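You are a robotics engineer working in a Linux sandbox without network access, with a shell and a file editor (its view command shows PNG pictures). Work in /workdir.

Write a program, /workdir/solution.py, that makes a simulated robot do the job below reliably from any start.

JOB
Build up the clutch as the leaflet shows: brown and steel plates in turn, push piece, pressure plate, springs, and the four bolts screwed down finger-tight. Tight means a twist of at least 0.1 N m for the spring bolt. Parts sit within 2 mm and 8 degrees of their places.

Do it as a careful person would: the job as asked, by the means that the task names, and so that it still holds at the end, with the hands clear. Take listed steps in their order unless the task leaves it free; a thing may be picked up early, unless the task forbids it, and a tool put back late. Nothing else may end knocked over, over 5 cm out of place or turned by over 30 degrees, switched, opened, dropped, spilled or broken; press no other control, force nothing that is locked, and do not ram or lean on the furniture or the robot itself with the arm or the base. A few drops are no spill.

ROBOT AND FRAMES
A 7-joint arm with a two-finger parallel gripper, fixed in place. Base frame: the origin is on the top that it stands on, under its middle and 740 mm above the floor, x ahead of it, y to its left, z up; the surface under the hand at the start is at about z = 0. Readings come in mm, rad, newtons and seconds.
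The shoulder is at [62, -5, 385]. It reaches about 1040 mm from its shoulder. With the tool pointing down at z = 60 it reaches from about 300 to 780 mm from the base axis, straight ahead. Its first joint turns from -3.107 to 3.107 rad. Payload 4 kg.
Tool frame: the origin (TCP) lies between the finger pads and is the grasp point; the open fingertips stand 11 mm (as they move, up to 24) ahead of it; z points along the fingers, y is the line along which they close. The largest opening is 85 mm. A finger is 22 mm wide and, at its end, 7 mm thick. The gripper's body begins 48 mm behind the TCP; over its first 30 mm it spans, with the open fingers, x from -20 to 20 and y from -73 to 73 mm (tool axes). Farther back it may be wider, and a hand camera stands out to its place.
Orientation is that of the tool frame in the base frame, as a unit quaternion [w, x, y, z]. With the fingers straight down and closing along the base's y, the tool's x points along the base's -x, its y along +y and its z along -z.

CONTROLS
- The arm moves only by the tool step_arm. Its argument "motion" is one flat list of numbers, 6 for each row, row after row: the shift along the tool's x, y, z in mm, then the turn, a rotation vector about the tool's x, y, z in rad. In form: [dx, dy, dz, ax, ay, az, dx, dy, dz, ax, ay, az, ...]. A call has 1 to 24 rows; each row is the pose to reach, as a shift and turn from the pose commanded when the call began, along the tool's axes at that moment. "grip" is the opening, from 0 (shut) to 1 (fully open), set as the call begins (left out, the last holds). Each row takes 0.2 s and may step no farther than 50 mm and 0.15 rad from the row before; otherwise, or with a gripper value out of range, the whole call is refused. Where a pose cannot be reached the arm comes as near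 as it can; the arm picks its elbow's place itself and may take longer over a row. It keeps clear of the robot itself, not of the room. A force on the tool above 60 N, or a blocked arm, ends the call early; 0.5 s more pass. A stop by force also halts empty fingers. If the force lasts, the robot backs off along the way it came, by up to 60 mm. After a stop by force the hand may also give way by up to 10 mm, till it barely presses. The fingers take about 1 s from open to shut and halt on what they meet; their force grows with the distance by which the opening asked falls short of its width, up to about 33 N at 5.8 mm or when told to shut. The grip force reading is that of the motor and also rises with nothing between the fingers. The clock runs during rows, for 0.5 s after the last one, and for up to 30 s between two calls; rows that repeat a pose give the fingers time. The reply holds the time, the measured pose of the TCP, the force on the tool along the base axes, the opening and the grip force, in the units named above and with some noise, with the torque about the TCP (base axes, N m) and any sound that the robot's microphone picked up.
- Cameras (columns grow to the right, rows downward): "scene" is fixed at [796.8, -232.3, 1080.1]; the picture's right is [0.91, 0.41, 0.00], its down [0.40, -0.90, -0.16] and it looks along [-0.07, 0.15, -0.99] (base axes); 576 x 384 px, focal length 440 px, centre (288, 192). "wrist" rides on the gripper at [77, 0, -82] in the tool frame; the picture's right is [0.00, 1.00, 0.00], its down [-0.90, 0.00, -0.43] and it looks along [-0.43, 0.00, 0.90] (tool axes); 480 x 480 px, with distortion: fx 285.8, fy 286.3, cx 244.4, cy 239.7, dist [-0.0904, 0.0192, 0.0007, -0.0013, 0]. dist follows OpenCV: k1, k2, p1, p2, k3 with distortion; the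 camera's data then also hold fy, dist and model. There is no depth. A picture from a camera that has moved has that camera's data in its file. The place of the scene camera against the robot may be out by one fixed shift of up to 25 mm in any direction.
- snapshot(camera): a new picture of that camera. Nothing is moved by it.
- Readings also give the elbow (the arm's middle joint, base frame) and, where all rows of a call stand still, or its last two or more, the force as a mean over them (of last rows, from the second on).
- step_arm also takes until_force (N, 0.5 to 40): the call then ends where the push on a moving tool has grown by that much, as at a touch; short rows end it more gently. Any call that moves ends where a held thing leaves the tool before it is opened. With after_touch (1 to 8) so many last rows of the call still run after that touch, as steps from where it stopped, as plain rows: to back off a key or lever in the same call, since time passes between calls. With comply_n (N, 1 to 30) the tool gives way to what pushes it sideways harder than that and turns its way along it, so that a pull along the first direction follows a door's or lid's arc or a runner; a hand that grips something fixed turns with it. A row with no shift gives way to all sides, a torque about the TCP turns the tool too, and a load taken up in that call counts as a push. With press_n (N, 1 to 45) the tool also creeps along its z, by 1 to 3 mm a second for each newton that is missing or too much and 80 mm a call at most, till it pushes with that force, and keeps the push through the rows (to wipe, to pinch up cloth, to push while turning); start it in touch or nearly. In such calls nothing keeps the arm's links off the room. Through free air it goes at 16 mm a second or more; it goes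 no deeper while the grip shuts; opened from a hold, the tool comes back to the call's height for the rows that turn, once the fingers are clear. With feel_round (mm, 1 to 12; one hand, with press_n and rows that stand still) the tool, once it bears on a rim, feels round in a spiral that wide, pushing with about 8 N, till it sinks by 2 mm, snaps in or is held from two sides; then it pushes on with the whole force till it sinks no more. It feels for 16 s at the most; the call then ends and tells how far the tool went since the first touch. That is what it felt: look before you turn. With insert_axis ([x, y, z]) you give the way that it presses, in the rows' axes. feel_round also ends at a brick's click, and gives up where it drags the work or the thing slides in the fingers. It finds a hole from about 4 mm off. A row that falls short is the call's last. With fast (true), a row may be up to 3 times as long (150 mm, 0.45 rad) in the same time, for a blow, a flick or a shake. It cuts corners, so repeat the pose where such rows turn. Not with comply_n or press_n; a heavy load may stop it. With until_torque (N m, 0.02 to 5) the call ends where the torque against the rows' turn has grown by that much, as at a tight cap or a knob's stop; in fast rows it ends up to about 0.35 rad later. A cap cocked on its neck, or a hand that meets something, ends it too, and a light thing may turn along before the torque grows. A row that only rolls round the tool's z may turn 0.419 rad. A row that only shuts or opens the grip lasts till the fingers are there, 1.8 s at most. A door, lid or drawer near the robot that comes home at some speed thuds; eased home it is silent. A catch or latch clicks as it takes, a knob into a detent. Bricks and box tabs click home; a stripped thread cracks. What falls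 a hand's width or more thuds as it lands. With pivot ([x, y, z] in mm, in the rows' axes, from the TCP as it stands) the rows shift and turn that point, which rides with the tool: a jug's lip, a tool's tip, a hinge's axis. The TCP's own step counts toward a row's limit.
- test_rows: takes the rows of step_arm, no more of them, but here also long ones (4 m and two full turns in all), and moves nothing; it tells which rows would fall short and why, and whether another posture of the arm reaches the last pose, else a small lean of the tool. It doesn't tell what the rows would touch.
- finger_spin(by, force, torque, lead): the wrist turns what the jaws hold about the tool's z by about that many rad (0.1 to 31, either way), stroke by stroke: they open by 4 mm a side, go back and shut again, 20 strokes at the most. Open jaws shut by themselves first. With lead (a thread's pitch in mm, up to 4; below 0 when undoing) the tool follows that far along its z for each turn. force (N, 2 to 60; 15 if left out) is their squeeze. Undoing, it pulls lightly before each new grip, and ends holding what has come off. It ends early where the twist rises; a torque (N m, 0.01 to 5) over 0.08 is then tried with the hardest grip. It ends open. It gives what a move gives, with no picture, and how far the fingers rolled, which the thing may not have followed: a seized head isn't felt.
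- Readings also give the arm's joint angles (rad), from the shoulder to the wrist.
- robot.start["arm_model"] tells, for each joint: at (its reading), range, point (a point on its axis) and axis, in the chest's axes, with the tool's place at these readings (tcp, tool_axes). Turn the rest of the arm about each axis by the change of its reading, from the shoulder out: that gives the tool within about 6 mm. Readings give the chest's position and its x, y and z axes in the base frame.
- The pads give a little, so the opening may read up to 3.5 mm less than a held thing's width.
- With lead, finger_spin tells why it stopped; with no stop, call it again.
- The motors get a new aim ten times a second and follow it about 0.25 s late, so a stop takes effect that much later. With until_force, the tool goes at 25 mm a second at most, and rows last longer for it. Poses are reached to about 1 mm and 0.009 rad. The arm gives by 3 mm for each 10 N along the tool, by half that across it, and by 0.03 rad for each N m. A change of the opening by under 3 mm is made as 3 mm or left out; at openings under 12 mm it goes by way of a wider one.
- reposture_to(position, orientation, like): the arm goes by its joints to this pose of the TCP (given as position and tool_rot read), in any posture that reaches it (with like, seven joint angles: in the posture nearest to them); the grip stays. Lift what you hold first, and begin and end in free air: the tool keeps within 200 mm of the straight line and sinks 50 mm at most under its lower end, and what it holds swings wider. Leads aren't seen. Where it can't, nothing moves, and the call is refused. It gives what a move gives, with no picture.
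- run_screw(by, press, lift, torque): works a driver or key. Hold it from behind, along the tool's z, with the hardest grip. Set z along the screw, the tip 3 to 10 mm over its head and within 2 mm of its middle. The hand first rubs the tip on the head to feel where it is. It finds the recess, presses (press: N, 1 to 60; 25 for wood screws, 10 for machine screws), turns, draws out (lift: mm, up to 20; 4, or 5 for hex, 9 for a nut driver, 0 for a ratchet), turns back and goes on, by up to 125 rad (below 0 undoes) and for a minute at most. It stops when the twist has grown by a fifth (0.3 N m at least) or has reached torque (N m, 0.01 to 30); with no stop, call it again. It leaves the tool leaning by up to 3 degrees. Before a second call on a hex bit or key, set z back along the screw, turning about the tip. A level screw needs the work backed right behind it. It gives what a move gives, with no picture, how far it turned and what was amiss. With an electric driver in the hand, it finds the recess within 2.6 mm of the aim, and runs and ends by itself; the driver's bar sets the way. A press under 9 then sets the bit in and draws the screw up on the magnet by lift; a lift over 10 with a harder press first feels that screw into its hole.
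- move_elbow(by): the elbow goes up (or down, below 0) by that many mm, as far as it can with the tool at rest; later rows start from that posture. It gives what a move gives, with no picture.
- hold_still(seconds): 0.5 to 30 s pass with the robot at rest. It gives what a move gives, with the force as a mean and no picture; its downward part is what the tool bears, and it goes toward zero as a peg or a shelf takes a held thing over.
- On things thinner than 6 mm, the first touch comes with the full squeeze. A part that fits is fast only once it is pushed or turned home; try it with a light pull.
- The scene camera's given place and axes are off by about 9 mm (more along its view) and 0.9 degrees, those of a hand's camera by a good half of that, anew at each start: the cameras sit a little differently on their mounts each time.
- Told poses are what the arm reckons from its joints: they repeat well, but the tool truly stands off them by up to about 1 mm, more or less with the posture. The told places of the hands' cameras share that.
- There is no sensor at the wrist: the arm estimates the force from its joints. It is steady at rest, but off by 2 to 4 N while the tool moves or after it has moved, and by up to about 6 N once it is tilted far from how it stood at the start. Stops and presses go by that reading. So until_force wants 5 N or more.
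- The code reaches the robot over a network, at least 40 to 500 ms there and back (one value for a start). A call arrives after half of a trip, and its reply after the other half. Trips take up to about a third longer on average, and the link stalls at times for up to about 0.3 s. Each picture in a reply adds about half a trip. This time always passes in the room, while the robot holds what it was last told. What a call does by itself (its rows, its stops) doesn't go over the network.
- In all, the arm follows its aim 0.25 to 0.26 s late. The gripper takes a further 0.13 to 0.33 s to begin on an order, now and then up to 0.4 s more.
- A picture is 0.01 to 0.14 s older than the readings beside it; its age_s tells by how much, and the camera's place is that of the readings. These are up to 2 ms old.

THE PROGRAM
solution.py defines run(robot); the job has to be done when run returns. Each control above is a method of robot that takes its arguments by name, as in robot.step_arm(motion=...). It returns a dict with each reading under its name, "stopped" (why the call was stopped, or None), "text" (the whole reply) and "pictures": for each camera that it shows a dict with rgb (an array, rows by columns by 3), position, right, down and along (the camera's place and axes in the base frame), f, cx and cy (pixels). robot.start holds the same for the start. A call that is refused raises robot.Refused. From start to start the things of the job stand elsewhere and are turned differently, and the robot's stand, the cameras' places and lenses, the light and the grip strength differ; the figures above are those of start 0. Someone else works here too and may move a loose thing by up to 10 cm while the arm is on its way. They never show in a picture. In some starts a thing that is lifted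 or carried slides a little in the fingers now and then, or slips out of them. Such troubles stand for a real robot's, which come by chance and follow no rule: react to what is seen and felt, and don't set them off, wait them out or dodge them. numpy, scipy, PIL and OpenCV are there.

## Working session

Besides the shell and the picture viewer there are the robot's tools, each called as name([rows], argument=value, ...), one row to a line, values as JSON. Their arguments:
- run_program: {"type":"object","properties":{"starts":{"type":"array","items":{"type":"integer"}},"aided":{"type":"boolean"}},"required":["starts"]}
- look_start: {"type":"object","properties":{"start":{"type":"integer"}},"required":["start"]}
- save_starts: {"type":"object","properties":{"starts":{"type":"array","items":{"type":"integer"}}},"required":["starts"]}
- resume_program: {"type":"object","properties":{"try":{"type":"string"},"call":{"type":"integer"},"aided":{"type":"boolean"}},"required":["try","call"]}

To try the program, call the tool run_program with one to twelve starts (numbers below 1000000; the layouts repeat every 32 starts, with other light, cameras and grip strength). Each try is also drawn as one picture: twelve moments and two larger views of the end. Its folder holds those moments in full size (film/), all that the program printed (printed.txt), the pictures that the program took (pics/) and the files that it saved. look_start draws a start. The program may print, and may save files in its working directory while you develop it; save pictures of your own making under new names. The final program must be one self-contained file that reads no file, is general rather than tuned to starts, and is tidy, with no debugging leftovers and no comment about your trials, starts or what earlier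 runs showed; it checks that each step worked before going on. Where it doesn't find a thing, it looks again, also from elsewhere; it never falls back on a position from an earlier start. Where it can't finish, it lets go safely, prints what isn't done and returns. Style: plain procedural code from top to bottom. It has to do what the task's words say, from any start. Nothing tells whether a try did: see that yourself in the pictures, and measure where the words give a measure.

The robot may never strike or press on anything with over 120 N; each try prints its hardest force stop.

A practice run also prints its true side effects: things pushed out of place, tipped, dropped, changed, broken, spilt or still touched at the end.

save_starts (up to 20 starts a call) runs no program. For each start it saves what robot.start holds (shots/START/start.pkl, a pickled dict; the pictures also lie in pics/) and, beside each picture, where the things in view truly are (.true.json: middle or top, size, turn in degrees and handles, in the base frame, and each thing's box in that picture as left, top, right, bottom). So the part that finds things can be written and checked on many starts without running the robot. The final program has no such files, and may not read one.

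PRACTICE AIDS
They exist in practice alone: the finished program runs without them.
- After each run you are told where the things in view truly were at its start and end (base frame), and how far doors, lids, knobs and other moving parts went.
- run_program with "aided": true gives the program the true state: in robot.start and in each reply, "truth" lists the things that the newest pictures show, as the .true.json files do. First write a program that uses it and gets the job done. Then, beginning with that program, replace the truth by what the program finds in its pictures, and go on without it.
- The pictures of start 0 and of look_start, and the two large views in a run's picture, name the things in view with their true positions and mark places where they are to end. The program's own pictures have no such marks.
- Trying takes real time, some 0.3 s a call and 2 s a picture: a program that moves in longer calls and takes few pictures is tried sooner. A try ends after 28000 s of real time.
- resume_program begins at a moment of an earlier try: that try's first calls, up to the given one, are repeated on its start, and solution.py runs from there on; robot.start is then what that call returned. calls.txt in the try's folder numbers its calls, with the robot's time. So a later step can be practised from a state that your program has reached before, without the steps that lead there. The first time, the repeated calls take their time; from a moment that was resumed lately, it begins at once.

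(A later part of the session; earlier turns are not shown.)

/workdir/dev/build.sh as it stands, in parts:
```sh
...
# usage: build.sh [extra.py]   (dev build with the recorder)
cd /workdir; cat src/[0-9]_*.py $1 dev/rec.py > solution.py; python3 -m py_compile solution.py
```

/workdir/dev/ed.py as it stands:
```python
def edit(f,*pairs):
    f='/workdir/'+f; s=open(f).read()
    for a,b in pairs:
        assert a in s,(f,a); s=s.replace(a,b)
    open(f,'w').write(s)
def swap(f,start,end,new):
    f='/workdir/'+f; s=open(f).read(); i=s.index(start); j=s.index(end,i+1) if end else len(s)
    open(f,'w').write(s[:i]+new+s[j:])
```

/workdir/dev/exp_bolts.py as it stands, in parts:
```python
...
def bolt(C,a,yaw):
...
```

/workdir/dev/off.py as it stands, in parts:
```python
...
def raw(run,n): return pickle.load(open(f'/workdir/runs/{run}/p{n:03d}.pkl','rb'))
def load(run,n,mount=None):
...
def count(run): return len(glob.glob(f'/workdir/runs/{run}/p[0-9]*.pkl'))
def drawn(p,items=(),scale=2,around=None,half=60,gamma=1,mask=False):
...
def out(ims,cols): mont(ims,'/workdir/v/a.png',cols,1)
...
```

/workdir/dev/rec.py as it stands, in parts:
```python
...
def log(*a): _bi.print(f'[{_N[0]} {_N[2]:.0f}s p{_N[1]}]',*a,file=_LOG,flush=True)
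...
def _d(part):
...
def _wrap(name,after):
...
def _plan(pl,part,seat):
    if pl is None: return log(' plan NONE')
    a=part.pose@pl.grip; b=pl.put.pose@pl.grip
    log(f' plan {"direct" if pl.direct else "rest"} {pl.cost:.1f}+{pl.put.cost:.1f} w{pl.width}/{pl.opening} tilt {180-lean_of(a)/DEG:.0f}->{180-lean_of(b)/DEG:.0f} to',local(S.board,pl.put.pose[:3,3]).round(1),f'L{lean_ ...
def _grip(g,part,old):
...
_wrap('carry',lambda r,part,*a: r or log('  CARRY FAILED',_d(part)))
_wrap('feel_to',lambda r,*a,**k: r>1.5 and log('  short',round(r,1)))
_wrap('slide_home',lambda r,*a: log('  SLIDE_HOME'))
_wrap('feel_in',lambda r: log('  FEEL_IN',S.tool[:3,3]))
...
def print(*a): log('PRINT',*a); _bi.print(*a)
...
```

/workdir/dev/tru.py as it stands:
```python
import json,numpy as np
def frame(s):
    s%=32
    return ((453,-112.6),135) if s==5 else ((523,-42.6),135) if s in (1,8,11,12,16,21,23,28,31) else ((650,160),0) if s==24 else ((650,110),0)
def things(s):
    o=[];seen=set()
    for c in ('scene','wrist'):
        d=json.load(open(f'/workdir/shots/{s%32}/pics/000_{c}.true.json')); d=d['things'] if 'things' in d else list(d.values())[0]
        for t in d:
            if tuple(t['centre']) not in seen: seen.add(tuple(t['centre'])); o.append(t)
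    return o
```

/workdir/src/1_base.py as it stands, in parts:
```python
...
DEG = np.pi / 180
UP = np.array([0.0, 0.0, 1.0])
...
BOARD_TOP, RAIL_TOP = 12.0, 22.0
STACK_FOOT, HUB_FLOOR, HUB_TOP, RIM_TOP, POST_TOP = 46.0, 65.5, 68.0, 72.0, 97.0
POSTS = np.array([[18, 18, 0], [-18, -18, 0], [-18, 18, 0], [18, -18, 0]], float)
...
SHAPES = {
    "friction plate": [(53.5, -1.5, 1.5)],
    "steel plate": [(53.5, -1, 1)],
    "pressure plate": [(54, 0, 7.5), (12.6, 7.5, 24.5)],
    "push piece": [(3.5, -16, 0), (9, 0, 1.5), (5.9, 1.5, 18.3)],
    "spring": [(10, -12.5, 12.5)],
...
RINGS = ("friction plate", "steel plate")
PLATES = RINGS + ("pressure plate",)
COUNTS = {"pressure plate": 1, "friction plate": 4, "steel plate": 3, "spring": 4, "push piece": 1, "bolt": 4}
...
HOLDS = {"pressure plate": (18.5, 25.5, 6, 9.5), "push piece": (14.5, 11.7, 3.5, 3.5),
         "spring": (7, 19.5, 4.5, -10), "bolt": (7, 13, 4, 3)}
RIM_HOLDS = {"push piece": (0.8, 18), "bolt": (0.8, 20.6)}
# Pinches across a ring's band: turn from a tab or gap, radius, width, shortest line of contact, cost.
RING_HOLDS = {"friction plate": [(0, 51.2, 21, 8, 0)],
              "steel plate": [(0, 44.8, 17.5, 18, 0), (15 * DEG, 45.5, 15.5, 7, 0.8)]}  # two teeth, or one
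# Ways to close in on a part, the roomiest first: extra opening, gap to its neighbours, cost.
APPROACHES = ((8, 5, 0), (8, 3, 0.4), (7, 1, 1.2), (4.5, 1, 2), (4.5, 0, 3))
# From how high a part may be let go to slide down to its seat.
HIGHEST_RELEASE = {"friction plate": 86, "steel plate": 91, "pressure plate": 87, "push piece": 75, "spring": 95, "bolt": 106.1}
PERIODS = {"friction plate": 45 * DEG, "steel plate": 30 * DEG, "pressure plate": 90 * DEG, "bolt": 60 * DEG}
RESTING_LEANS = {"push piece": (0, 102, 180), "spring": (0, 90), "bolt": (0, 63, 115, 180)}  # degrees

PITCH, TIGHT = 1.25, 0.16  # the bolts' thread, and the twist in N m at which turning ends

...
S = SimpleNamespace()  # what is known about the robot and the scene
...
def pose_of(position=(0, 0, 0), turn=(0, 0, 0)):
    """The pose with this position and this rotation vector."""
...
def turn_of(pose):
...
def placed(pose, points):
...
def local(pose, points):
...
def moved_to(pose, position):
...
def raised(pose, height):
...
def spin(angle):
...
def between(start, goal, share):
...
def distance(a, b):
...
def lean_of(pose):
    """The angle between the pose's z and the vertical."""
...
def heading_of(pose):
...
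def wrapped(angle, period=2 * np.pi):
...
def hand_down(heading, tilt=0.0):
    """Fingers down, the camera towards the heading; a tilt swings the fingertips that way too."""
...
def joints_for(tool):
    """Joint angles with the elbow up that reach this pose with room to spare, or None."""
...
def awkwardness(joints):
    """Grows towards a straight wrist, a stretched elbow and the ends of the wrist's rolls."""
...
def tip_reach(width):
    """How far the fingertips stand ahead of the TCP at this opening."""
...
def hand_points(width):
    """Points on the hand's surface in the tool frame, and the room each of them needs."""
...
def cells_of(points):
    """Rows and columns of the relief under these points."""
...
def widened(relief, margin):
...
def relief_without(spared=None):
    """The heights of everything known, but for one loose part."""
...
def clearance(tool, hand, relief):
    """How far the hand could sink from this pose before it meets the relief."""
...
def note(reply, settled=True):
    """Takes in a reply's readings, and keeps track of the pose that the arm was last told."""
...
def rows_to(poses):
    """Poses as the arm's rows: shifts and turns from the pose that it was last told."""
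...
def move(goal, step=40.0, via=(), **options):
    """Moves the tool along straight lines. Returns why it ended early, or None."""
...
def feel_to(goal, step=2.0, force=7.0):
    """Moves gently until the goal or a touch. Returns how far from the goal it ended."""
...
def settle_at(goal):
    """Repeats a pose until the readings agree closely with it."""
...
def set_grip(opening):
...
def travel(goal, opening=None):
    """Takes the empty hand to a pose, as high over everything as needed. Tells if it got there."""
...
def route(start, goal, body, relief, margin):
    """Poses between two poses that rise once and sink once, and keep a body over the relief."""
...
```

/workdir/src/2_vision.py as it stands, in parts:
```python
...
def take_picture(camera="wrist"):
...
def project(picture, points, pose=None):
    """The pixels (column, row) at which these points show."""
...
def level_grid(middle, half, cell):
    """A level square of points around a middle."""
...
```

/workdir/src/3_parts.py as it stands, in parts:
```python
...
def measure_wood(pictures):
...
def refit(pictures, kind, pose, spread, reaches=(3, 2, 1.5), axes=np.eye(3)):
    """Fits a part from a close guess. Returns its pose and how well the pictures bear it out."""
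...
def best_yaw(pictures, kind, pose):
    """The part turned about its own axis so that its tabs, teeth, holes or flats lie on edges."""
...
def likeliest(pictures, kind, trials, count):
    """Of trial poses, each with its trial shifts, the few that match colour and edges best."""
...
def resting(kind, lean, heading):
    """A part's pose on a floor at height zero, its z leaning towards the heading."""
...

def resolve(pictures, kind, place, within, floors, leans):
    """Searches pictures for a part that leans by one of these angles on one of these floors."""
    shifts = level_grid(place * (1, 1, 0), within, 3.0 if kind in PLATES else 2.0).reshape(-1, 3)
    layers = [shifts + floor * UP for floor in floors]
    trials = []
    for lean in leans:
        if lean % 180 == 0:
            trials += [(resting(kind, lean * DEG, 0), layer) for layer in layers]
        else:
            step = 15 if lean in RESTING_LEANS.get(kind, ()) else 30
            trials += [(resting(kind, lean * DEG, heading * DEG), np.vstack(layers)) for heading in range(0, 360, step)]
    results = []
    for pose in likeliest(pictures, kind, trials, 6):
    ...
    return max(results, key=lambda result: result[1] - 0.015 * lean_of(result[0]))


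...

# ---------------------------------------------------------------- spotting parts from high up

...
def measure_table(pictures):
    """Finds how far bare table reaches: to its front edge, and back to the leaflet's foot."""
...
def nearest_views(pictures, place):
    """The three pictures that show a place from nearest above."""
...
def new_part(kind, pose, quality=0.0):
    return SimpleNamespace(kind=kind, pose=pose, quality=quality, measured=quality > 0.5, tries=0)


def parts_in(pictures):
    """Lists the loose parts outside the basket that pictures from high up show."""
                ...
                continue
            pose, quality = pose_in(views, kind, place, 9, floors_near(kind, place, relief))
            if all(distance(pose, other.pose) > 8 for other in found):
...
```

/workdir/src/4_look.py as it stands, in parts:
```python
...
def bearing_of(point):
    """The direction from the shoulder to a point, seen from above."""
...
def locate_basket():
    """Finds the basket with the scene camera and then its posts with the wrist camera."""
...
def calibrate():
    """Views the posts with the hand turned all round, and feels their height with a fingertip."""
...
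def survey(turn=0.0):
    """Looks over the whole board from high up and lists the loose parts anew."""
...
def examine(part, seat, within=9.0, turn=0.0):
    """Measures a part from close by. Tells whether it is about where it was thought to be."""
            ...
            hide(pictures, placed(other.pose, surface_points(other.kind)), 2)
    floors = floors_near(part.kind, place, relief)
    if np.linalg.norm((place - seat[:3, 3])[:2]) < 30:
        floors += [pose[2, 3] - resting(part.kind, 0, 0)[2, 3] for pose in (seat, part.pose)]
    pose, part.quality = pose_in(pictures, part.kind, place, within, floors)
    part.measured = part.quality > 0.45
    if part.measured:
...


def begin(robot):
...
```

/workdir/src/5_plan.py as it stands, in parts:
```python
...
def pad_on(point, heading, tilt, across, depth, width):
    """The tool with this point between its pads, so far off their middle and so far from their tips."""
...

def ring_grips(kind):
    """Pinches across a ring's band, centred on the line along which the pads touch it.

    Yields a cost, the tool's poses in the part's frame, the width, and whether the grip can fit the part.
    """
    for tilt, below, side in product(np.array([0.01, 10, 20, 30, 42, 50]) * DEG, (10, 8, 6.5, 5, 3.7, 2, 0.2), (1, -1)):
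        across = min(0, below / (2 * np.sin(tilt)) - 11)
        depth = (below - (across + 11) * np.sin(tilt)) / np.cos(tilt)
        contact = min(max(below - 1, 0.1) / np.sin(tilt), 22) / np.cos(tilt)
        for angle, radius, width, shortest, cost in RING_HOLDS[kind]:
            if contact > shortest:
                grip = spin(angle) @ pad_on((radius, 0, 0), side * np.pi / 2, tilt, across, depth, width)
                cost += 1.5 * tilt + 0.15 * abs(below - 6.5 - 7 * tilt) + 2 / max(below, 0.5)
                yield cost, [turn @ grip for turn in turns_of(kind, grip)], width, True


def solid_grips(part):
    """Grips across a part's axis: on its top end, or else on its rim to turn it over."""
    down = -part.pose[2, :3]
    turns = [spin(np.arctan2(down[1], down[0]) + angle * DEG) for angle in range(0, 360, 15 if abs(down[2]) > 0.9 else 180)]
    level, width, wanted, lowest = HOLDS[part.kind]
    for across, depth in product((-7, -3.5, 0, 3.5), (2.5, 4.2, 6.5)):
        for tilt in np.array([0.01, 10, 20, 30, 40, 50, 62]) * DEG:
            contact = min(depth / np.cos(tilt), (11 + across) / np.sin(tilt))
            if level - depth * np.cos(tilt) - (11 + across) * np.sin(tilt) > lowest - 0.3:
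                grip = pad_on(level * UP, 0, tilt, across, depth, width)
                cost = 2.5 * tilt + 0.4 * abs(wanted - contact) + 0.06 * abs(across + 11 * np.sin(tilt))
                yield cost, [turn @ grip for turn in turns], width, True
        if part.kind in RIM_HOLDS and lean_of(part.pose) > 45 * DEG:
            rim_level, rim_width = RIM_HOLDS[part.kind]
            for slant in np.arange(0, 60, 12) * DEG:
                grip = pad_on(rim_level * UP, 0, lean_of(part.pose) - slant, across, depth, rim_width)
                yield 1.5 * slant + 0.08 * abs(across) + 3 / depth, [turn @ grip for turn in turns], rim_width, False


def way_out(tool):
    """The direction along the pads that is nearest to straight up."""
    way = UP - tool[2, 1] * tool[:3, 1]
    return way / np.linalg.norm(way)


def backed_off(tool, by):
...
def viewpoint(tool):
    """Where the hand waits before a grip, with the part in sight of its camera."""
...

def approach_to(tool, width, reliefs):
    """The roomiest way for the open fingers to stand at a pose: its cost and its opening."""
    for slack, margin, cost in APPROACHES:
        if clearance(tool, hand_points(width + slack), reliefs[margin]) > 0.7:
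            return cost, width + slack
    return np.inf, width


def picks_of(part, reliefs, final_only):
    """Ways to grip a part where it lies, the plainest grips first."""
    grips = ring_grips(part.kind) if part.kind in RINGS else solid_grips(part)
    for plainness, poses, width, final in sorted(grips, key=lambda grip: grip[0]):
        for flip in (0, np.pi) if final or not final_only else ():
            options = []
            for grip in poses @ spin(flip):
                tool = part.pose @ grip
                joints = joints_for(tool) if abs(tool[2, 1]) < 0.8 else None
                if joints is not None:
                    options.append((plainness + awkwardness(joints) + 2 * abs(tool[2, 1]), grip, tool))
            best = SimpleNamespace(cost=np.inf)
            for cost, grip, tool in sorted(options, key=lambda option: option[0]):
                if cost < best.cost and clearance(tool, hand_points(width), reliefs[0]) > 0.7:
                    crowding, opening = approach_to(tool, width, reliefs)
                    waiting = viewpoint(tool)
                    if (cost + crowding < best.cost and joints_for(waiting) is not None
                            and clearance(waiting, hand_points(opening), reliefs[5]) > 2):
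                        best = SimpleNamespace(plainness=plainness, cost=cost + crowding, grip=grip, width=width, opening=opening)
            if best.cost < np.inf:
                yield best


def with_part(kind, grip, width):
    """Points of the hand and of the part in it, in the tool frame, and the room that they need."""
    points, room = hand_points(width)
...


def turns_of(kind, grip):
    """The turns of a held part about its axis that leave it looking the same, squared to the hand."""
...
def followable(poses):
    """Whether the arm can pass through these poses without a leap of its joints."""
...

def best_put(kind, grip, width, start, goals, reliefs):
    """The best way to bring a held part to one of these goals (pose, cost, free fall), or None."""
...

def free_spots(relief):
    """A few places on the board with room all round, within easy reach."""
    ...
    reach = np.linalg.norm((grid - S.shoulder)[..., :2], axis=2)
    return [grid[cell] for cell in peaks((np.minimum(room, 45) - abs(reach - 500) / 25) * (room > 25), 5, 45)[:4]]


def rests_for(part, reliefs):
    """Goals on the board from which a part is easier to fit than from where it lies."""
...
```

```bash
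cd /workdir; cp -r src bak/src_b; cat > /tmp/e1.py <<'EOF'
exec(open('/workdir/dev/ed.py').read())
edit('src/1_base.py',
('''# Pinches across a ring's band: turn from a tab or gap, radius, width, shortest line of contact, cost.
RING_HOLDS = {"friction plate": [(0, 51.2, 21, 8, 0)],
              "steel plate": [(0, 44.8, 17.5, 18, 0), (15 * DEG, 45.5, 15.5, 7, 0.8)]}  # two teeth, or one
''','''# Pinches across a ring's band: turn from a tab or gap, radius, width, shortest line of contact, cost.
RING_HOLDS = {"friction plate": [(0, 51.2, 21, 0, 0)],
              "steel plate": [(0, 44.8, 17.5, 18, 0), (15 * DEG, 45.5, 15.5, 0, 0.8)]}  # two teeth, or one
'''),
('''HIGHEST_RELEASE = {"friction plate": 86, "steel plate": 91, "pressure plate": 87, "push piece": 75, "spring": 95, "bolt": 106.1}''',
 '''HIGHEST_RELEASE = {"friction plate": 86, "steel plate": 91, "pressure plate": 87, "push piece": 75, "spring": 95}'''),
('''PITCH, TIGHT = 1.25, 0.16  # the bolts' thread, and the twist in N m at which turning ends''',
 '''PITCH, THREAD = 1.25, 7.5  # the bolts' thread, and how much of it is screwed in
TIGHT = 0.16  # the twist in N m at which turning ends'''))

swap('src/5_plan.py','def ring_grips','def way_out','''def ring_grips(kind):
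    """Pinches across a ring's band, centred on the line along which the pads touch it.

    Yields a cost, the tool's poses in the part's frame, the width, and how far the fingertips may
    press into the floor. A brown plate swivels where a pad's end crosses it at a flat angle.
    """
    for tilt, below, side in product(np.array([0.01, 10, 20, 30, 42, 50]) * DEG, (10, 8, 6.5, 5, 3.7, 2.5), (1, -1)):
        across = min(0, below / (2 * np.sin(tilt)) - 11)
        depth = (below - (across + 11) * np.sin(tilt)) / np.cos(tilt)
        contact = min((below - 1) / np.sin(tilt), 22) / np.cos(tilt)
        swivel = 0.042 / tilt ** 3 * (kind == "friction plate" and below < 22 * np.sin(tilt) + 2.4)
        sink = 2.6 * (below < 3)
        for angle, radius, width, shortest, cost in RING_HOLDS[kind]:
            if contact > shortest:
                grip = spin(angle) @ pad_on((radius, 0, 0), side * np.pi / 2, tilt, across, depth, width)
                cost += 1.5 * tilt + 0.15 * abs(below - 6.5 - 7 * tilt) + swivel + sink + max(0, 8 - contact)
                yield cost, [turn @ grip for turn in turns_of(kind, grip)], width, sink


def solid_grips(part):
    """Grips across a part's axis: on its top end or, where it has toppled, on its rim."""
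    down = -part.pose[2, :3]
    turns = [spin(np.arctan2(down[1], down[0]) + angle * DEG) for angle in range(0, 360, 15 if abs(down[2]) > 0.9 else 180)]
    level, width, wanted, lowest = HOLDS[part.kind]
    for across, depth in product((-7, -3.5, 0, 3.5), (2.5, 4.2, 6.5)):
        for tilt in np.array([0.01, 10, 20, 30, 40, 50, 62]) * DEG:
            contact = min(depth / np.cos(tilt), (11 + across) / np.sin(tilt))
            if level - depth * np.cos(tilt) - (11 + across) * np.sin(tilt) > lowest - 0.3:
                grip = pad_on(level * UP, 0, tilt, across, depth, width)
                cost = 2.5 * tilt + 0.4 * abs(wanted - contact) + 0.06 * abs(across + 11 * np.sin(tilt))
                yield cost, [turn @ grip for turn in turns], width, 0
        if part.kind in RIM_HOLDS and lean_of(part.pose) > 45 * DEG:
            rim_level, rim_width = RIM_HOLDS[part.kind]
            for slant in np.arange(0, 61, 12) * DEG:
                grip = pad_on(rim_level * UP, 0, lean_of(part.pose) - slant, across, depth, rim_width)
                yield 3 + 1.5 * slant + 0.08 * abs(across) + 5 / depth, [turn @ grip for turn in turns], rim_width, 0


''')
swap('src/5_plan.py','def approach_to','def with_part','''def approach_to(tool, width, reliefs):
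    """The roomiest way for the open fingers to stand at a pose: its cost and its opening."""
    for slack, margin, cost in APPROACHES:
        if clearance(tool, hand_points(width + slack), reliefs[margin]) > 0.7:
            return cost, width + slack
    return np.inf, width


def picks_of(part, reliefs, steepest):
    """Ways to grip a part where it lies, the plainest first, with the hand at most so far off its axis."""
    grips = ring_grips(part.kind) if part.kind in RINGS else solid_grips(part)
    for plainness, poses, width, sink in sorted(grips, key=lambda grip: grip[0]):
        for flip in (0, np.pi) if np.pi - lean_of(poses[0]) <= steepest else ():
            options = []
            for grip in poses @ spin(flip):
                tool = part.pose @ grip
                joints = joints_for(tool) if abs(tool[2, 1]) < 0.8 else None
                if joints is not None:
                    options.append((plainness + awkwardness(joints) + 2 * abs(tool[2, 1]), grip, raised(tool, sink)))
            best = SimpleNamespace(cost=np.inf)
            for cost, grip, tool in sorted(options, key=lambda option: option[0]):
                if cost < best.cost and clearance(tool, hand_points(width), reliefs[0]) > 0.7:
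                    crowding, opening = approach_to(tool, width, reliefs)
                    waiting = viewpoint(tool)
                    if (cost + crowding < best.cost and joints_for(waiting) is not None
                            and clearance(waiting, hand_points(opening), reliefs[5]) > 2):
                        best = SimpleNamespace(plainness=plainness, cost=cost + crowding, grip=grip,
                                               width=width, opening=opening, sink=sink)
            if best.cost < np.inf:
                yield best


''')
swap('src/5_plan.py','def best_put','def free_spots','''def best_put(kind, grip, width, start, goals, reliefs, leeway=0):
    """The best way to bring a held part to one of these goals (pose, cost, free fall), or None."""
    puts, turns = [], turns_of(kind, grip)
    hand = [np.concatenate(both) for both in zip(hand_points(width), hand_points(width + 4))]
    for goal, cost, fall in goals:
        for turn in turns if lean_of(goal) < 0.01 else turns[::12]:
            tool = goal @ turn @ grip
            joints = joints_for(tool)
            rise = np.inf if joints is None else max(0, 0.8 - clearance(tool, hand, reliefs[0 if leeway else 1]))
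            if rise <= fall + leeway:
                swing = np.linalg.norm(turn_of(start.T @ tool))
                crowding = 0.6 * (clearance(raised(tool, rise), hand, reliefs[3]) < 0.7)
                effort = awkwardness(joints) + 0.08 * rise + 0.25 * swing + crowding
                puts.append(SimpleNamespace(cost=cost + effort, goal=goal, pose=raised(goal @ turn, rise)))
    body = with_part(kind, grip, width)
    for put in sorted(puts, key=lambda put: put.cost)[:6]:
        put.route = route(start, put.pose @ grip, body, reliefs[14], 12)
        if followable([start, *put.route, put.pose @ grip]):
            return put
    return None


def best_plan(part, goals, reliefs, steepest, patience):
    """The best grip and put that bring a part to one of these goals, or None."""
    best = None
    for pick in picks_of(part, reliefs, steepest) if goals else ():
        put = best_put(part.kind, pick.grip, pick.width, backed_off(part.pose @ pick.grip, 20), goals, reliefs)
        if put is not None and (best is None or pick.cost + put.cost < best.total):
            best = SimpleNamespace(**vars(pick), total=pick.cost + put.cost, goals=goals, put=put)
        if best is not None:
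            patience -= 1
            if patience <= 0 or pick.plainness + goals[0][1] > best.total:
                break
    return best


def direct_plan(part, seat, reliefs, patience):
    """A plan that takes a part straight to its seat; a bolt goes as far as the start of its thread."""
    if part.kind == "bolt":
        goal = (raised(seat, THREAD), 0.0, 0.0)
    else:
        goal = (seat, 0.0, HIGHEST_RELEASE[part.kind] + S.board[2, 3] - seat[2, 3])
    return best_plan(part, [goal], reliefs, 70 * DEG, patience)


''')
swap('src/5_plan.py','def rests_for',None,'''def rests_for(part, seat, reliefs):
    """Goals on the board from which a part can be fitted, or which at least leave it less upside down."""
    if part.kind in PLATES:
        spots = [placed(S.board, (x, y, RAIL_TOP)) for x in (-330, -180, 180, 330) for y in (-148, 8)]
        poses = [moved_to(S.board, spot - SHAPES[part.kind][0][1] * UP) for spot in spots
                 if reliefs[0][cells_of(level_grid(spot, 64, 2))].max() < spot[2] + 1]
    else:
        leans = [lean * DEG for lean in RESTING_LEANS[part.kind] if lean < 180]
        poses = [pose_of(spot) @ resting(part.kind, lean, bearing_of(spot) + heading * DEG) @ spin(-30 * DEG)
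                 for spot in free_spots(reliefs[0]) for lean in leans
                 for heading in (range(90, 271, 30) if lean else (0,))]
    goals = []
    for pose in poses:
        onward = direct_plan(new_part(part.kind, pose), seat, reliefs, 1)
        if onward is not None or lean_of(pose) < lean_of(part.pose) - 30 * DEG:
            goals.append((pose, 0.5 * onward.total + lean_of(pose) if onward else 12.0, 0.0))
    return sorted(goals, key=lambda goal: goal[1])[:16]


def reliefs_without(part):
    """The relief widened by several margins; the widest is to carry things by."""
    relief = relief_without(part)
    return {margin: widened(relief, margin) for margin in (0, 1, 3, 5, 14)}


def plan_for(part, seat):
    """How to grip a part so as to bring it to its seat, or else to a better rest. None if it can't be."""
    reliefs = reliefs_without(part)
    return direct_plan(part, seat, reliefs, 40) or best_plan(part, rests_for(part, seat, reliefs), reliefs, np.pi, 40)
''')
edit('src/5_plan.py',("5, 45)[:4]]","5, 45)[:3]]"))

# vision: snap to resting leans, refuse poses sunk into what is there
swap('src/3_parts.py','def resolve','# ---------------------------------------------------------------- spotting','''def resolve(pictures, kind, place, within, floors, leans, relief):
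    """Searches pictures for a part that leans by one of these angles on one of these floors."""
    shifts = level_grid(place * (1, 1, 0), within, 3.0 if kind in PLATES else 2.0).reshape(-1, 3)
    layers = [shifts + floor * UP for floor in floors]
    trials = []
    for lean in leans:
        if lean % 180 == 0:
            trials += [(resting(kind, lean * DEG, 0), layer) for layer in layers]
        else:
            step = 15 if lean in RESTING_LEANS.get(kind, ()) else 30
            trials += [(resting(kind, lean * DEG, heading * DEG), np.vstack(layers)) for heading in range(0, 360, step)]
    results = []
    for pose in likeliest(pictures, kind, trials, 6):
        pose = refit(pictures, kind, pose, (4, 4, 4, 0.1, 0.1, 0), (7, 4, 2.5) if kind in PLATES else (4, 2.5))[0]
        pose, quality = refit(pictures, kind, best_yaw(pictures, kind, pose), (2, 2, 2, 0.1, 0.1, 0.1))
        sunk = kind == "bolt" and pose[2, 3] < relief[cells_of(level_grid(pose[:3, 3], 3, 3))].min() - 2.5
        results.append((pose, 0.0 if sunk else quality))
    return max(results, key=lambda result: result[1] - 0.015 * lean_of(result[0]))


def leaning(pose, lean):
    """The pose with its z brought to this angle from the vertical."""
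    axis = np.cross(pose[:3, 2], UP)
    turn = axis / max(np.linalg.norm(axis), 1e-9) * (lean_of(pose) - lean)
    return moved_to(pose_of(turn=turn) @ pose, pose[:3, 3])


def floors_near(kind, place, relief):
    """The commonest heights on which a part may rest near a place."""
    under = relief[cells_of(level_grid(place, 60 if kind in PLATES else 22, 2))]
    heights, counts = np.unique(2 * np.rint(under / 2), return_counts=True)
    return list(heights[np.argsort(-counts)[:4]])


def pose_in(pictures, kind, place, within, relief, floors=()):
    """The pose of a part that lies near a place, on the relief or on these floors, and its quality."""
    floors, leans = [*floors_near(kind, place, relief), *floors], RESTING_LEANS.get(kind, (0,))
    pose, quality = resolve(pictures, kind, place, within, floors, leans, relief)
    if quality < 0.55:
        floors = np.arange(min(floors), max(floors) + 6, 7)
        odd_leans = (10, 20, 32, 45, 60) if kind in PLATES else (20, 40, 78, 140)
        propped = resolve(pictures, kind, place, within, floors, odd_leans, relief)
        if propped[1] > quality + 0.05:
            pose, quality = propped
    if kind == "spring" and pose[2, 2] < 0:
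        pose = pose @ pose_of(turn=(np.pi, 0, 0))
    for lean in np.array(leans) * DEG:
        if quality and abs(lean_of(pose) - lean) < 7 * DEG:
            at_rest = refit(pictures, kind, leaning(pose, lean), (2, 2, 2, 0, 0, 0.1))
            if at_rest[1] > quality - 0.04:
                return at_rest
    return pose, quality


''')
edit('src/3_parts.py',("pose_in(views, kind, place, 9, floors_near(kind, place, relief))","pose_in(views, kind, place, 9, relief)"),
("measured=quality > 0.5, tries=0)","measured=quality > 0.5, tries=0, tight=False)"))
edit('src/4_look.py',('''    floors = floors_near(part.kind, place, relief)
    if np.linalg.norm((place - seat[:3, 3])[:2]) < 30:
        floors += [pose[2, 3] - resting(part.kind, 0, 0)[2, 3] for pose in (seat, part.pose)]
    pose, part.quality = pose_in(pictures, part.kind, place, within, floors)
''','''    at_seat = np.linalg.norm((place - seat[:3, 3])[:2]) < 30
    floors = [pose[2, 3] - resting(part.kind, 0, 0)[2, 3] for pose in (seat, part.pose) if at_seat]
    pose, part.quality = pose_in(pictures, part.kind, place, within, relief, floors)
'''))
EOF
python3 /tmp/e1.py; cat > src/6_work.py <<'EOF'
# ---------------------------------------------------------------- taking and putting

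def grip_seen(plate, grip):
    """Measures how a plate sits in the fingers. Returns the tool's pose in the plate's frame."""
    pictures, axes = [take_picture()], S.tool[:3, :3]
    expected = S.tool @ np.linalg.inv(grip)
    pose, quality = refit(pictures, plate.kind, expected, (1.5, 0.5, 0.3, 0.03, 0.05, 0.05), axes=axes)
    if quality < 0.62 or distance(pose, expected) > 2:
        tips = S.tool @ pose_of((0, 0, tip_reach(S.width) - 5))
        shifts = np.array([(x, 0, z) for x, z in product(np.arange(-8, 9, 2.0), np.arange(-2, 9, 2.0))]) @ axes.T
        trials = [(tips @ pose_of(turn=(0, swing, 0)) @ np.linalg.inv(tips) @ expected, shifts)
                  for swing in np.arange(-40, 41, 5) * DEG]
        for trial in likeliest(pictures, plate.kind, trials, 5):
            trial = refit(pictures, plate.kind, trial, (2, 1, 2, 0.05, 0.08, 0.08), (5, 3), axes)[0]
            trial, trial_quality = refit(pictures, plate.kind, best_yaw(pictures, plate.kind, trial),
                                         (1, 1, 1, 0.03, 0.05, 0.05), axes=axes)
            if trial_quality > max(quality + 0.04, 0.35):
                pose, quality = trial, trial_quality
    plate.pose, plate.quality = pose if quality > 0.3 else expected, quality
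    return np.linalg.inv(plate.pose) @ S.tool


def close_on(part, pick):
    """Takes a last look at a part and shuts the fingers on it. Tells whether they hold it."""
    if not travel(viewpoint(part.pose @ pick.grip), pick.opening):
        return False
    pose, part.quality = refit([take_picture()], part.kind, part.pose, (1.5, 1.5, 0.2, 0, 0, 0.02))
    if part.quality < 0.3:
        return False
    part.pose = pose
    for aside in (0, 1.2, -1.2):
        tool = pose @ pick.grip @ pose_of((0, aside, 0))
        if move(backed_off(tool, 14), 15):
            break
        settle_at(backed_off(tool, 14))
        if feel_to(tool) < 1.2 + pick.sink:
            settle_at(tool)
            set_grip(0)
            part.pose = moved_to(pose, pose[:3, 3] + tool[:3, 1] * local(pose @ pick.grip, S.tool[:3, 3])[1])
            if abs(S.width - pick.width) < 3:
                return True
            set_grip(pick.opening)
            break
    move(backed_off(S.aim, 30), 10)
    return False


def holding():
    return S.holding and S.width > 5


def let_go():
    set_grip(S.width + 5)
    move(backed_off(S.aim, 30), 8)


def set_down():
    """Lowers what the hand holds until it touches, and lets go."""
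    feel_to(raised(S.aim, -200), 3)
    let_go()


def feel_in():
    """Feels round for the hole or post that the held part has just missed."""
    down = -S.aim[2, :3]
    reply = S.robot.step_arm(motion=[0.0] * 12, press_n=8, feel_round=3, insert_axis=down.tolist())
    S.aim = None
    note(reply)


def at_seat(pose, seat, within):
    return np.linalg.norm((pose - seat)[:2, 3]) < within and lean_of(pose) < 25 * DEG


def lower(part, tool, threading, searching):
    """Lowers a held part until the tool is at this pose. A bolt has to be felt to meet its thread."""
    beyond = 3.5 * threading
    touched = feel_to(raised(tool, -beyond), 1.5 if threading else 2.0) > 0
    if touched and searching and S.tool[2, 3] - tool[2, 3] > 2.5 and holding():
        feel_in()
    return holding() and S.tool[2, 3] - tool[2, 3] <= 2.5 and (touched or not threading)


def carry(part, plan, seat):
    """Lifts a gripped part and brings it to its seat or to a rest. Tells whether it got there."""
    reliefs, grip, origin = reliefs_without(part), np.linalg.inv(part.pose) @ S.tool, part.pose
    goals, misses = plan.goals, 0
    move(backed_off(S.aim, 22), 6)
    for _ in range(10):
        if not holding():
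            break
        if part.kind in PLATES:
            grip = grip_seen(part, grip)
        put = (best_put(part.kind, grip, plan.width, S.aim, goals, reliefs)
               or best_put(part.kind, grip, plan.width, S.aim, goals, reliefs, leeway=4))
        if put is None or misses > 2:
            goals, misses = rests_for(part, seat, reliefs) + [(origin, 20.0, 15.0)], 0
            continue
        tool = put.pose @ grip
        if np.linalg.norm((tool - S.aim)[:2, 3]) > 6 or np.linalg.norm(turn_of(tool.T @ S.aim)) > 0.1:
            move(put.route[-1], 30, via=put.route[:-1])
            continue
        settle_at(moved_to(tool, (*tool[:2, 3], S.aim[2, 3])))
        hover, fitting = S.aim, at_seat(put.goal, seat, 1)
        threading = fitting and part.kind == "bolt"
        if lower(part, put.goal @ np.linalg.inv(put.pose) @ tool if False else tool, threading, fitting and misses and part.kind not in RINGS):
            part.pose = S.tool @ np.linalg.inv(grip) if threading else moved_to(put.pose, put.goal[:3, 3])
            return True
        misses += 1
        move(hover, 6)
    if holding():
        set_down()
    part.pose, part.measured = S.tool @ np.linalg.inv(grip), False
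    return False


def slide_home(plate, seat):
    """Presses both open fingertips on a plate that hangs over its seat, and slides it until it drops."""
    top = placed(plate.pose, SHAPES[plate.kind][0][2] * UP)
    turn = wrapped(heading_of(seat) - heading_of(plate.pose), PERIODS[plate.kind])
    heading = bearing_of(top)
    if lean_of(plate.pose) > 2 * DEG:
        heading += wrapped(np.arctan2(plate.pose[1, 2], plate.pose[0, 2]) + np.pi / 2 - heading, np.pi)
    tool = moved_to(hand_down(heading), top + tip_reach(85) * UP)
    if not travel(raised(tool, 14 + 50 * np.sin(lean_of(plate.pose))), 85):
        return
    feel_to(raised(tool, -3), 1.5)
    home = moved_to(spin(turn) @ S.aim, (*seat[:2, 3], S.aim[2, 3]))
    poses = [between(S.aim, home, share) for share in np.linspace(0, 1, 12)]
    poses += [home @ spin(0.04 * np.sin(k * np.pi / 4)) for k in range(9)]
    note(S.robot.step_arm(motion=rows_to(poses), press_n=6))
    S.aim = S.tool
    move(raised(S.aim, 40), 10)
    plate.pose = seat


def in_line(bolt):
    """Whether the held bolt's axis is the one about which the fingers spin."""
    x, y, _ = local(S.tool, bolt.pose[:3, 3])
    return np.hypot(x, y) < 1.2 and bolt.pose[:3, 2] @ S.tool[:3, 2] < -np.cos(3 * DEG)


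def take_head(bolt, seat):
    """Grips a bolt that stands in its post, from straight above. Tells whether it is held."""
    level, width = HOLDS["bolt"][:2]
    heading = bearing_of(seat[:3, 3])
    heading += wrapped(heading_of(bolt.pose) - heading, PERIODS["bolt"])
    grip = np.linalg.inv(bolt.pose) @ pad_on(placed(bolt.pose, level * UP), heading, 0, 0, 3.5, width)
    if not close_on(bolt, SimpleNamespace(grip=grip, width=width, opening=width + 8, sink=0)):
        return False
    settle_at(moved_to(S.aim, (*seat[:2, 3], S.aim[2, 3])))
    return True


def screw_down(bolt):
    """Spins a held bolt until the twist rises to finger-tight, and takes the hand off it."""
    grip = np.linalg.inv(bolt.pose) @ S.tool
    for _ in range(5):
        reply = S.robot.finger_spin(by=25, force=20, torque=TIGHT, lead=PITCH)
        S.aim = None
        note(reply)
        if reply["stopped"]:
            break
    bolt.tight = "torque" in (reply["stopped"] or "")
    bolt.pose = moved_to(bolt.pose, (S.tool @ np.linalg.inv(grip))[:3, 3])
    move(raised(S.aim, 30), 8)


# ---------------------------------------------------------------- the job

def leaflet_steps():
    """The kinds of part in the order of the leaflet, each with its pose once it is put on."""
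    steps, level = [], STACK_FOOT
    for kind in (RINGS * 4)[:7]:
        half = SHAPES[kind][0][2] + 0.15
        steps.append((kind, (level + half) * UP))
        level += 2 * half
    steps += [("push piece", HUB_FLOOR * UP), ("pressure plate", level * UP)]
    steps += [(kind, post + height * UP) for kind, height in (("spring", 85.5), ("bolt", 98.5)) for post in POSTS]
    return [(kind, S.board @ pose_of(place)) for kind, place in steps]


def sits(part, seat):
    x, y, z = local(seat, part.pose[:3, 3])
    upright = lean_of(part.pose) < (3 if part.kind in PLATES else 12) * DEG
    return np.hypot(x, y) < 3 and abs(z) < 2.8 and upright and (part.tight or part.kind != "bolt")


def in_basket(part):
    return np.linalg.norm((part.pose - S.board)[:2, 3]) < 60


def turn_in_line(part):
    """The order in which like parts are taken: what lies on other things, then row by row."""
    x, y, z = local(S.board, part.pose[:3, 3])
    on_top = part.kind in RINGS and z > RAIL_TOP + 4
    return not in_basket(part), part.tries, not part.measured, not on_top, round(y / 100), abs(x)


def find(kind, seat, afresh):
    """A loose part of this kind, measured from close by. Looks again, from other sides, if it has to."""
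    for turn in (None, 0.0, 1.3, -1.3)[afresh:]:
        if turn is not None:
            survey(turn)
        loose = sorted((part for part in S.parts if part.kind == kind), key=turn_in_line)
        if sum(part.measured for part in loose + S.fitted if part.kind == kind) < COUNTS[kind]:
            fallen = new_part(kind, moved_to(seat, (*S.board[:2, 3], seat[2, 3])))
            if examine(fallen, seat, 45, turn or 0.0):
                S.parts.append(fallen)
                return fallen
        for part in loose + S.spares[kind]:
            expected = part.measured
            if examine(part, seat, turn=turn or 0.0):
                S.parts = [other for other in S.parts if other is not part] + [part]
                S.spares[kind] = [other for other in S.spares[kind] if other is not part]
                return part
            if expected and turn is None:
                break
    raise RuntimeError(f"no loose {kind} was found")


def advance(part, seat):
    """Takes a part one step nearer to being fitted. Tells whether it is known where it then is."""
    if part.kind == "bolt" and at_seat(part.pose, seat, 4):
        if take_head(part, seat):
            screw_down(part)
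    elif part.kind in PLATES and at_seat(part.pose, seat, 9) and part.tries % 4:
        slide_home(part, seat)
    elif (plan := plan_for(part, seat)) is not None and close_on(part, plan):
        if not carry(part, plan, seat):
            return False
        if part.kind == "bolt" and at_seat(part.pose, seat, 4) and in_line(part):
            screw_down(part)
        else:
            let_go()
    return examine(part, seat)


def put_on(kind, seat):
    """Brings a part of this kind to its seat, and sees that it sits there."""
    part = find(kind, seat, False)
    for _ in range(14):
        if sits(part, seat):
            S.parts = [other for other in S.parts if other is not part]
            S.fitted.append(part)
            return part
        part.tries += 1
        if not advance(part, seat):
            part = find(kind, seat, True)
        elif part.tries % 3 == 0 and not in_basket(part):
            part = find(kind, seat, False)
    raise RuntimeError(f"a {kind} could not be brought to its seat")


def run(robot):
    begin(robot)
    try:
        locate_basket()
        calibrate()
        survey()
        for kind, seat in leaflet_steps():
            put_on(kind, seat)
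        print("The clutch is built up and its four bolts are finger-tight.")
    except (RuntimeError, robot.Refused) as trouble:
        if holding():
            set_down()
        missing = [f"{count - done} x {kind}" for kind, count in COUNTS.items()
                   if (done := sum(part.kind == kind for part in S.fitted)) < count]
        print(f"Not finished: {trouble}. Still to be fitted: {', '.join(missing)}.")
    move(raised(S.aim, 80))
EOF
python3 - <<'EOF'
exec(open('/workdir/dev/ed.py').read())
edit('src/6_work.py',("lower(part, put.goal @ np.linalg.inv(put.pose) @ tool if False else tool, threading,","lower(tool, threading,"),("def lower(part, tool,","def lower(tool,"))
edit('src/4_look.py',("at_seat = np","near_seat = np"),("if at_seat]","if near_seat]"))
edit('dev/rec.py',('''{"direct" if pl.direct else "rest"}''','''{"direct" if at_seat(pl.put.goal,seat,1) else "rest"}'''),
("_wrap('slide_home'","_wrap('screw_down',lambda r,b: log('  SCREWED',b.tight,_d(b),S.tool[:3,3]))\n_wrap('lower',lambda r,tool,*a: (a[0] or not r) and log('  lower',r,round(S.tool[2,3]-tool[2,3],1)))\n_wrap('slide_home'"),
("_wrap('feel_to',lambda r,*a,**k: r>1.5 and","_wrap('feel_to',lambda r,*a,**k: r>1.5 and _sys._getframe(2).f_code.co_name!='lower' and"))
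EOF
cat > dev/t_plan.py <<'EOF'
exec(open('/workdir/dev/off.py').read())
for run in sys.argv[1:]:
    P=[load(run,n) for n in range(count(run)) if 'overview' in raw(run,n)['who']]; S.fitted=[]; measure_wood(P); measure_table(P); parts_in(P); print(run)
    for kind,seat in leaflet_steps():
        part=sorted([p for p in S.parts if p.kind==kind],key=turn_in_line)[0]
        for it in range(4):
            t0=time.time(); pl=plan_for(part,seat)
            s=f' {kind[:6]} {local(S.board,part.pose[:3,3]).round().astype(int)} L{lean_of(part.pose)/DEG:.0f} {time.time()-t0:.1f}s'
            if pl is None: print(s,'NONE'); break
            a=part.pose@pl.grip; b=pl.put.pose@pl.grip; direct=at_seat(pl.put.goal,seat,1)
            if os.environ.get('ALL') or lean_of(part.pose)>.2 or not direct or pl.total>6:
                print(s,f'cost {pl.cost:.1f}+{pl.put.cost:.1f} w{pl.width} tilt {180-lean_of(a)/DEG:.0f}->{180-lean_of(b)/DEG:.0f} q',joints_for(a)[4:].round(1),joints_for(b)[4:].round(1),'z',pl.put.pose[2,3].round(1))
            if direct: break
            part.pose=pl.put.pose
        S.parts=[p for p in S.parts if p is not part]; part.pose=seat; part.measured=True; S.fitted.append(part)
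EOF
export OMP_NUM_THREADS=1; (ALL=1 python3 dev/t_plan.py 014_start2 > /tmp/a.txt 2>&1 & python3 dev/t_plan.py 014_start16 015_start5 015_start7 > /tmp/b.txt 2>&1; wait); cat /tmp/a.txt /tmp/b.txt
```

```text
014_start2
 fricti [-180 -148   25] L0 0.3s cost 0.3+2.8 w21 tilt 0->0 q [0.  0.4 1.7] [0.  1.  1.4] z 79.2
 steel  [ 179 -147   25] L0 0.3s cost 1.8+3.1 w17.5 tilt 10->10 q [0.2 1.3 1.6] [0.2 0.9 1.1] z 77.7
 fricti [-330 -148   25] L0 0.3s cost 2.5+2.6 w21 tilt 20->20 q [0.1 0.4 0. ] [0.4 1.  0.9] z 77.7
 steel  [ 330 -147   23] L0 0.2s cost 4.9+5.6 w15.5 tilt 42->42 q [-0.2  0.4  0.3] [-1.2  0.8  2.4] z 90.3
 fricti [-180    8   25] L0 0.3s cost 3.2+1.8 w21 tilt 0->0 q [-0.   0.4 -0.7] [-0.   0.9 -0.3] z 79.2
 steel  [329   9  24] L0 0.2s cost 6.7+5.0 w15.5 tilt 42->42 q [-0.4  0.4  0.5] [-1.2  0.8  2.4] z 90.3
 fricti [-330    8   25] L0 0.3s cost 1.3+2.4 w21 tilt 20->20 q [0.6 0.5 0.3] [0.3 1.3 1.1] z 82.7
 push p [ -74 -112   28] L0 0.2s cost 0.3+0.7 w11.7 tilt 0->0 q [0.  0.6 0.1] [-0.   0.9 -0.2] z 65.4
 pressu [179   8  23] L0 0.2s cost 2.2+1.6 w25.5 tilt 10->10 q [ 0.   1.1 -0.1] [ 0.   0.6 -0.2] z 85.9
 spring [  25 -152   27] L0 0.1s cost 0.1+0.3 w19.5 tilt 0->0 q [-0.   0.9 -0.1] [-0.   1.  -0.2] z 88.5
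 spring [ -26 -152   26] L0 0.1s cost 0.1+0.3 w19.5 tilt 0->0 q [-0.   0.7  0. ] [ 0.   0.9 -0.2] z 88.5
 spring [ -66 -168   26] L0 0.1s cost 0.1+0.4 w19.5 tilt 0->0 q [0.  0.6 0. ] [-0.   0.9 -1. ] z 85.4
 spring [  71 -174   27] L0 0.1s cost 0.1+0.4 w19.5 tilt 0->0 q [0.  1.  0.1] [-0.   0.9 -0.9] z 85.4
 bolt [ -71 -258   11] L115 2.1s cost 5.4+4.8 w20.6 tilt 24->28 q [-0.5  0.9 -0.8] [ 0.5  1.1 -2.1] z 21.2
 bolt [  52 -144   21] L63 0.3s cost 4.6+0.9 w20.6 tilt 0->63 q [-0.   0.9  1.6] [1.4 1.1 0.5] z 105.9
 bolt [ -21 -204   30] L0 0.1s cost 0.1+0.1 w13 tilt 0->0 q [0.  0.7 0. ] [-0.   0.9 -0.2] z 105.9
 bolt [ 115 -245   12] L115 1.5s NONE
 bolt [-157 -249   15] L0 0.1s cost 0.1+0.1 w13 tilt 0->0 q [-0.   0.4 -0. ] [-0.   1.  -0.4] z 105.9
014_start16
 steel  [ 331 -147   24] L0 0.3s cost 3.8+3.5 w17.5 tilt 30->30 q [0.  1.3 0. ] [0.3 1.3 0.5] z 88.9
 bolt [  90 -241   12] L110 1.3s cost 6.1+4.9 w20.6 tilt 0->47 q [-0.   0.8 -2.6] [-0.2  1.6 -0.2] z 21.0
 bolt [148 -76  21] L63 0.5s cost 5.6+0.7 w20.6 tilt 0->63 q [-0.   0.3 -0.5] [-0.7  1.7 -0.6] z 105.7
 bolt [-127 -206   27] L180 1.5s NONE
015_start5
 steel  [ 180 -149   23] L0 0.3s cost 2.2+3.9 w15.5 tilt 20->20 q [0.2 0.8 0.2] [-0.   1.  -0.1] z 88.0
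 fricti [-330 -148   25] L0 0.3s cost 2.8+3.2 w21 tilt 10->10 q [ 0.   1.  -0.2] [-0.4  0.4  1.6] z 79.0
 steel  [330   8  21] L0 0.2s cost 3.3+3.1 w17.5 tilt 20->20 q [ 0.3  0.3 -0.1] [0.4 0.9 0.6] z 89.1
 bolt [-113 -212   21] L115 1.4s cost 4.5+5.4 w20.6 tilt 0->52 q [-0.   0.9 -0.9] [-0.8  1.3  2.5] z 21.0
 bolt [-138  -64   21] L63 0.1s cost 3.5+0.5 w13 tilt 63->0 q [ 0.9  1.5 -2.5] [ 0.   0.5 -0.2] z 105.7
015_start7
 steel  [ 179 -148   24] L0 0.3s cost 3.0+4.0 w17.5 tilt 20->20 q [0.4 1.3 1.5] [0.4 1.  0.9] z 89.4
 steel  [ 330 -147   21] L0 0.2s cost 5.7+5.6 w15.5 tilt 42->42 q [-0.2  0.4  0.3] [-1.2  0.8  2.4] z 90.4
 steel  [330  10  21] L0 0.1s cost 6.8+5.0 w15.5 tilt 42->42 q [-0.3  0.5  0.5] [-1.2  0.8  2.4] z 90.4
 bolt [  68 -245   12] L115 1.8s cost 5.2+5.2 w20.6 tilt 12->40 q [-0.2  1.2  2. ] [-0.2  1.4 -0.2] z 21.3
 bolt [-182  -64   21] L63 0.4s cost 6.2+0.8 w20.6 tilt 0->63 q [-0.   0.3 -0.5] [-0.9  1.7 -0.8] z 106.0
```

```bash
cd /workdir; python3 - <<'EOF'
exec(open('/workdir/dev/ed.py').read())
edit('src/5_plan.py',("key=lambda goal: goal[1])[:16]","key=lambda goal: goal[1])"),
("            joints = joints_for(tool)\n            rise","            joints = joints_for(tool) if tool[2, 2] < -0.3 else None\n            rise"),
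("yield 3 + 1.5 * slant + 0.08 * abs(across) + 5 / depth,","yield 3 + abs(slant - 0.4) + 0.08 * abs(across) + 5 / depth,"),
("effort = awkwardness(joints) + 0.08 * rise + 0.25 * swing + crowding","effort = awkwardness(joints) + 0.08 * rise + 0.25 * swing + crowding + 1.5 * (1 + tool[2, 2])"))
EOF
cat > /tmp/t.py <<'EOF'
exec(open('/workdir/dev/off.py').read())
ims=[]
for run in ['014_start2','014_start16','015_start5','015_start7','015_start15','015_start22']:
    P=[load(run,n) for n in range(count(run)) if 'overview' in raw(run,n)['who']]; S.fitted=[]; measure_wood(P); measure_table(P); parts_in(P); print(run)
    for b in S.parts:
        if b.kind=='bolt' and lean_of(b.pose)>.3:
            bb=np.linalg.inv(S.board)@b.pose
            print(bb[:3,3].round(1),bb[:3,2].round(2),b.quality, 'edge',S.table_edge)
            p=nearest_views(P,b.pose[:3,3]) or P
            p=min(P,key=lambda q:np.linalg.norm(project(q,b.pose[:3,3])-240))
            ims.append(drawn(p,scale=4,around=b.pose[:3,3],half=40))
out(ims,4)
EOF
export OMP_NUM_THREADS=1; python3 /tmp/t.py
```

```text
014_start2
[ 114.8 -245.4   11.7] [ 0.75  0.5  -0.42] 0.6730769230769231 edge -267.0
[ -71.5 -257.7   10.8] [-0.07 -0.9  -0.42] 0.6564517003924555 edge -267.0
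014_start16
[  90.3 -240.7   11.8] [ 0.05 -0.94 -0.34] 0.6876876876876877 edge -267.0
[-126.9 -206.    26.6] [-0.  0. -1.] 0.6805555555555556 edge -267.0
015_start5
[-112.6 -212.4   21.2] [-0.89  0.17 -0.42] 0.6703601108033241 edge -269.0
015_start7
[  68.2 -245.4   11.6] [ 0.03 -0.91 -0.42] 0.7633630418809192 edge -267.0
015_start15
[ -84.8 -262.1   10.9] [ 0.06 -0.9  -0.42] 0.6902403228705829 edge -267.0
015_start22
[  16.5 -262.7   10.4] [ 0.27 -0.87 -0.42] 0.7188564738997345 edge -267.0
```

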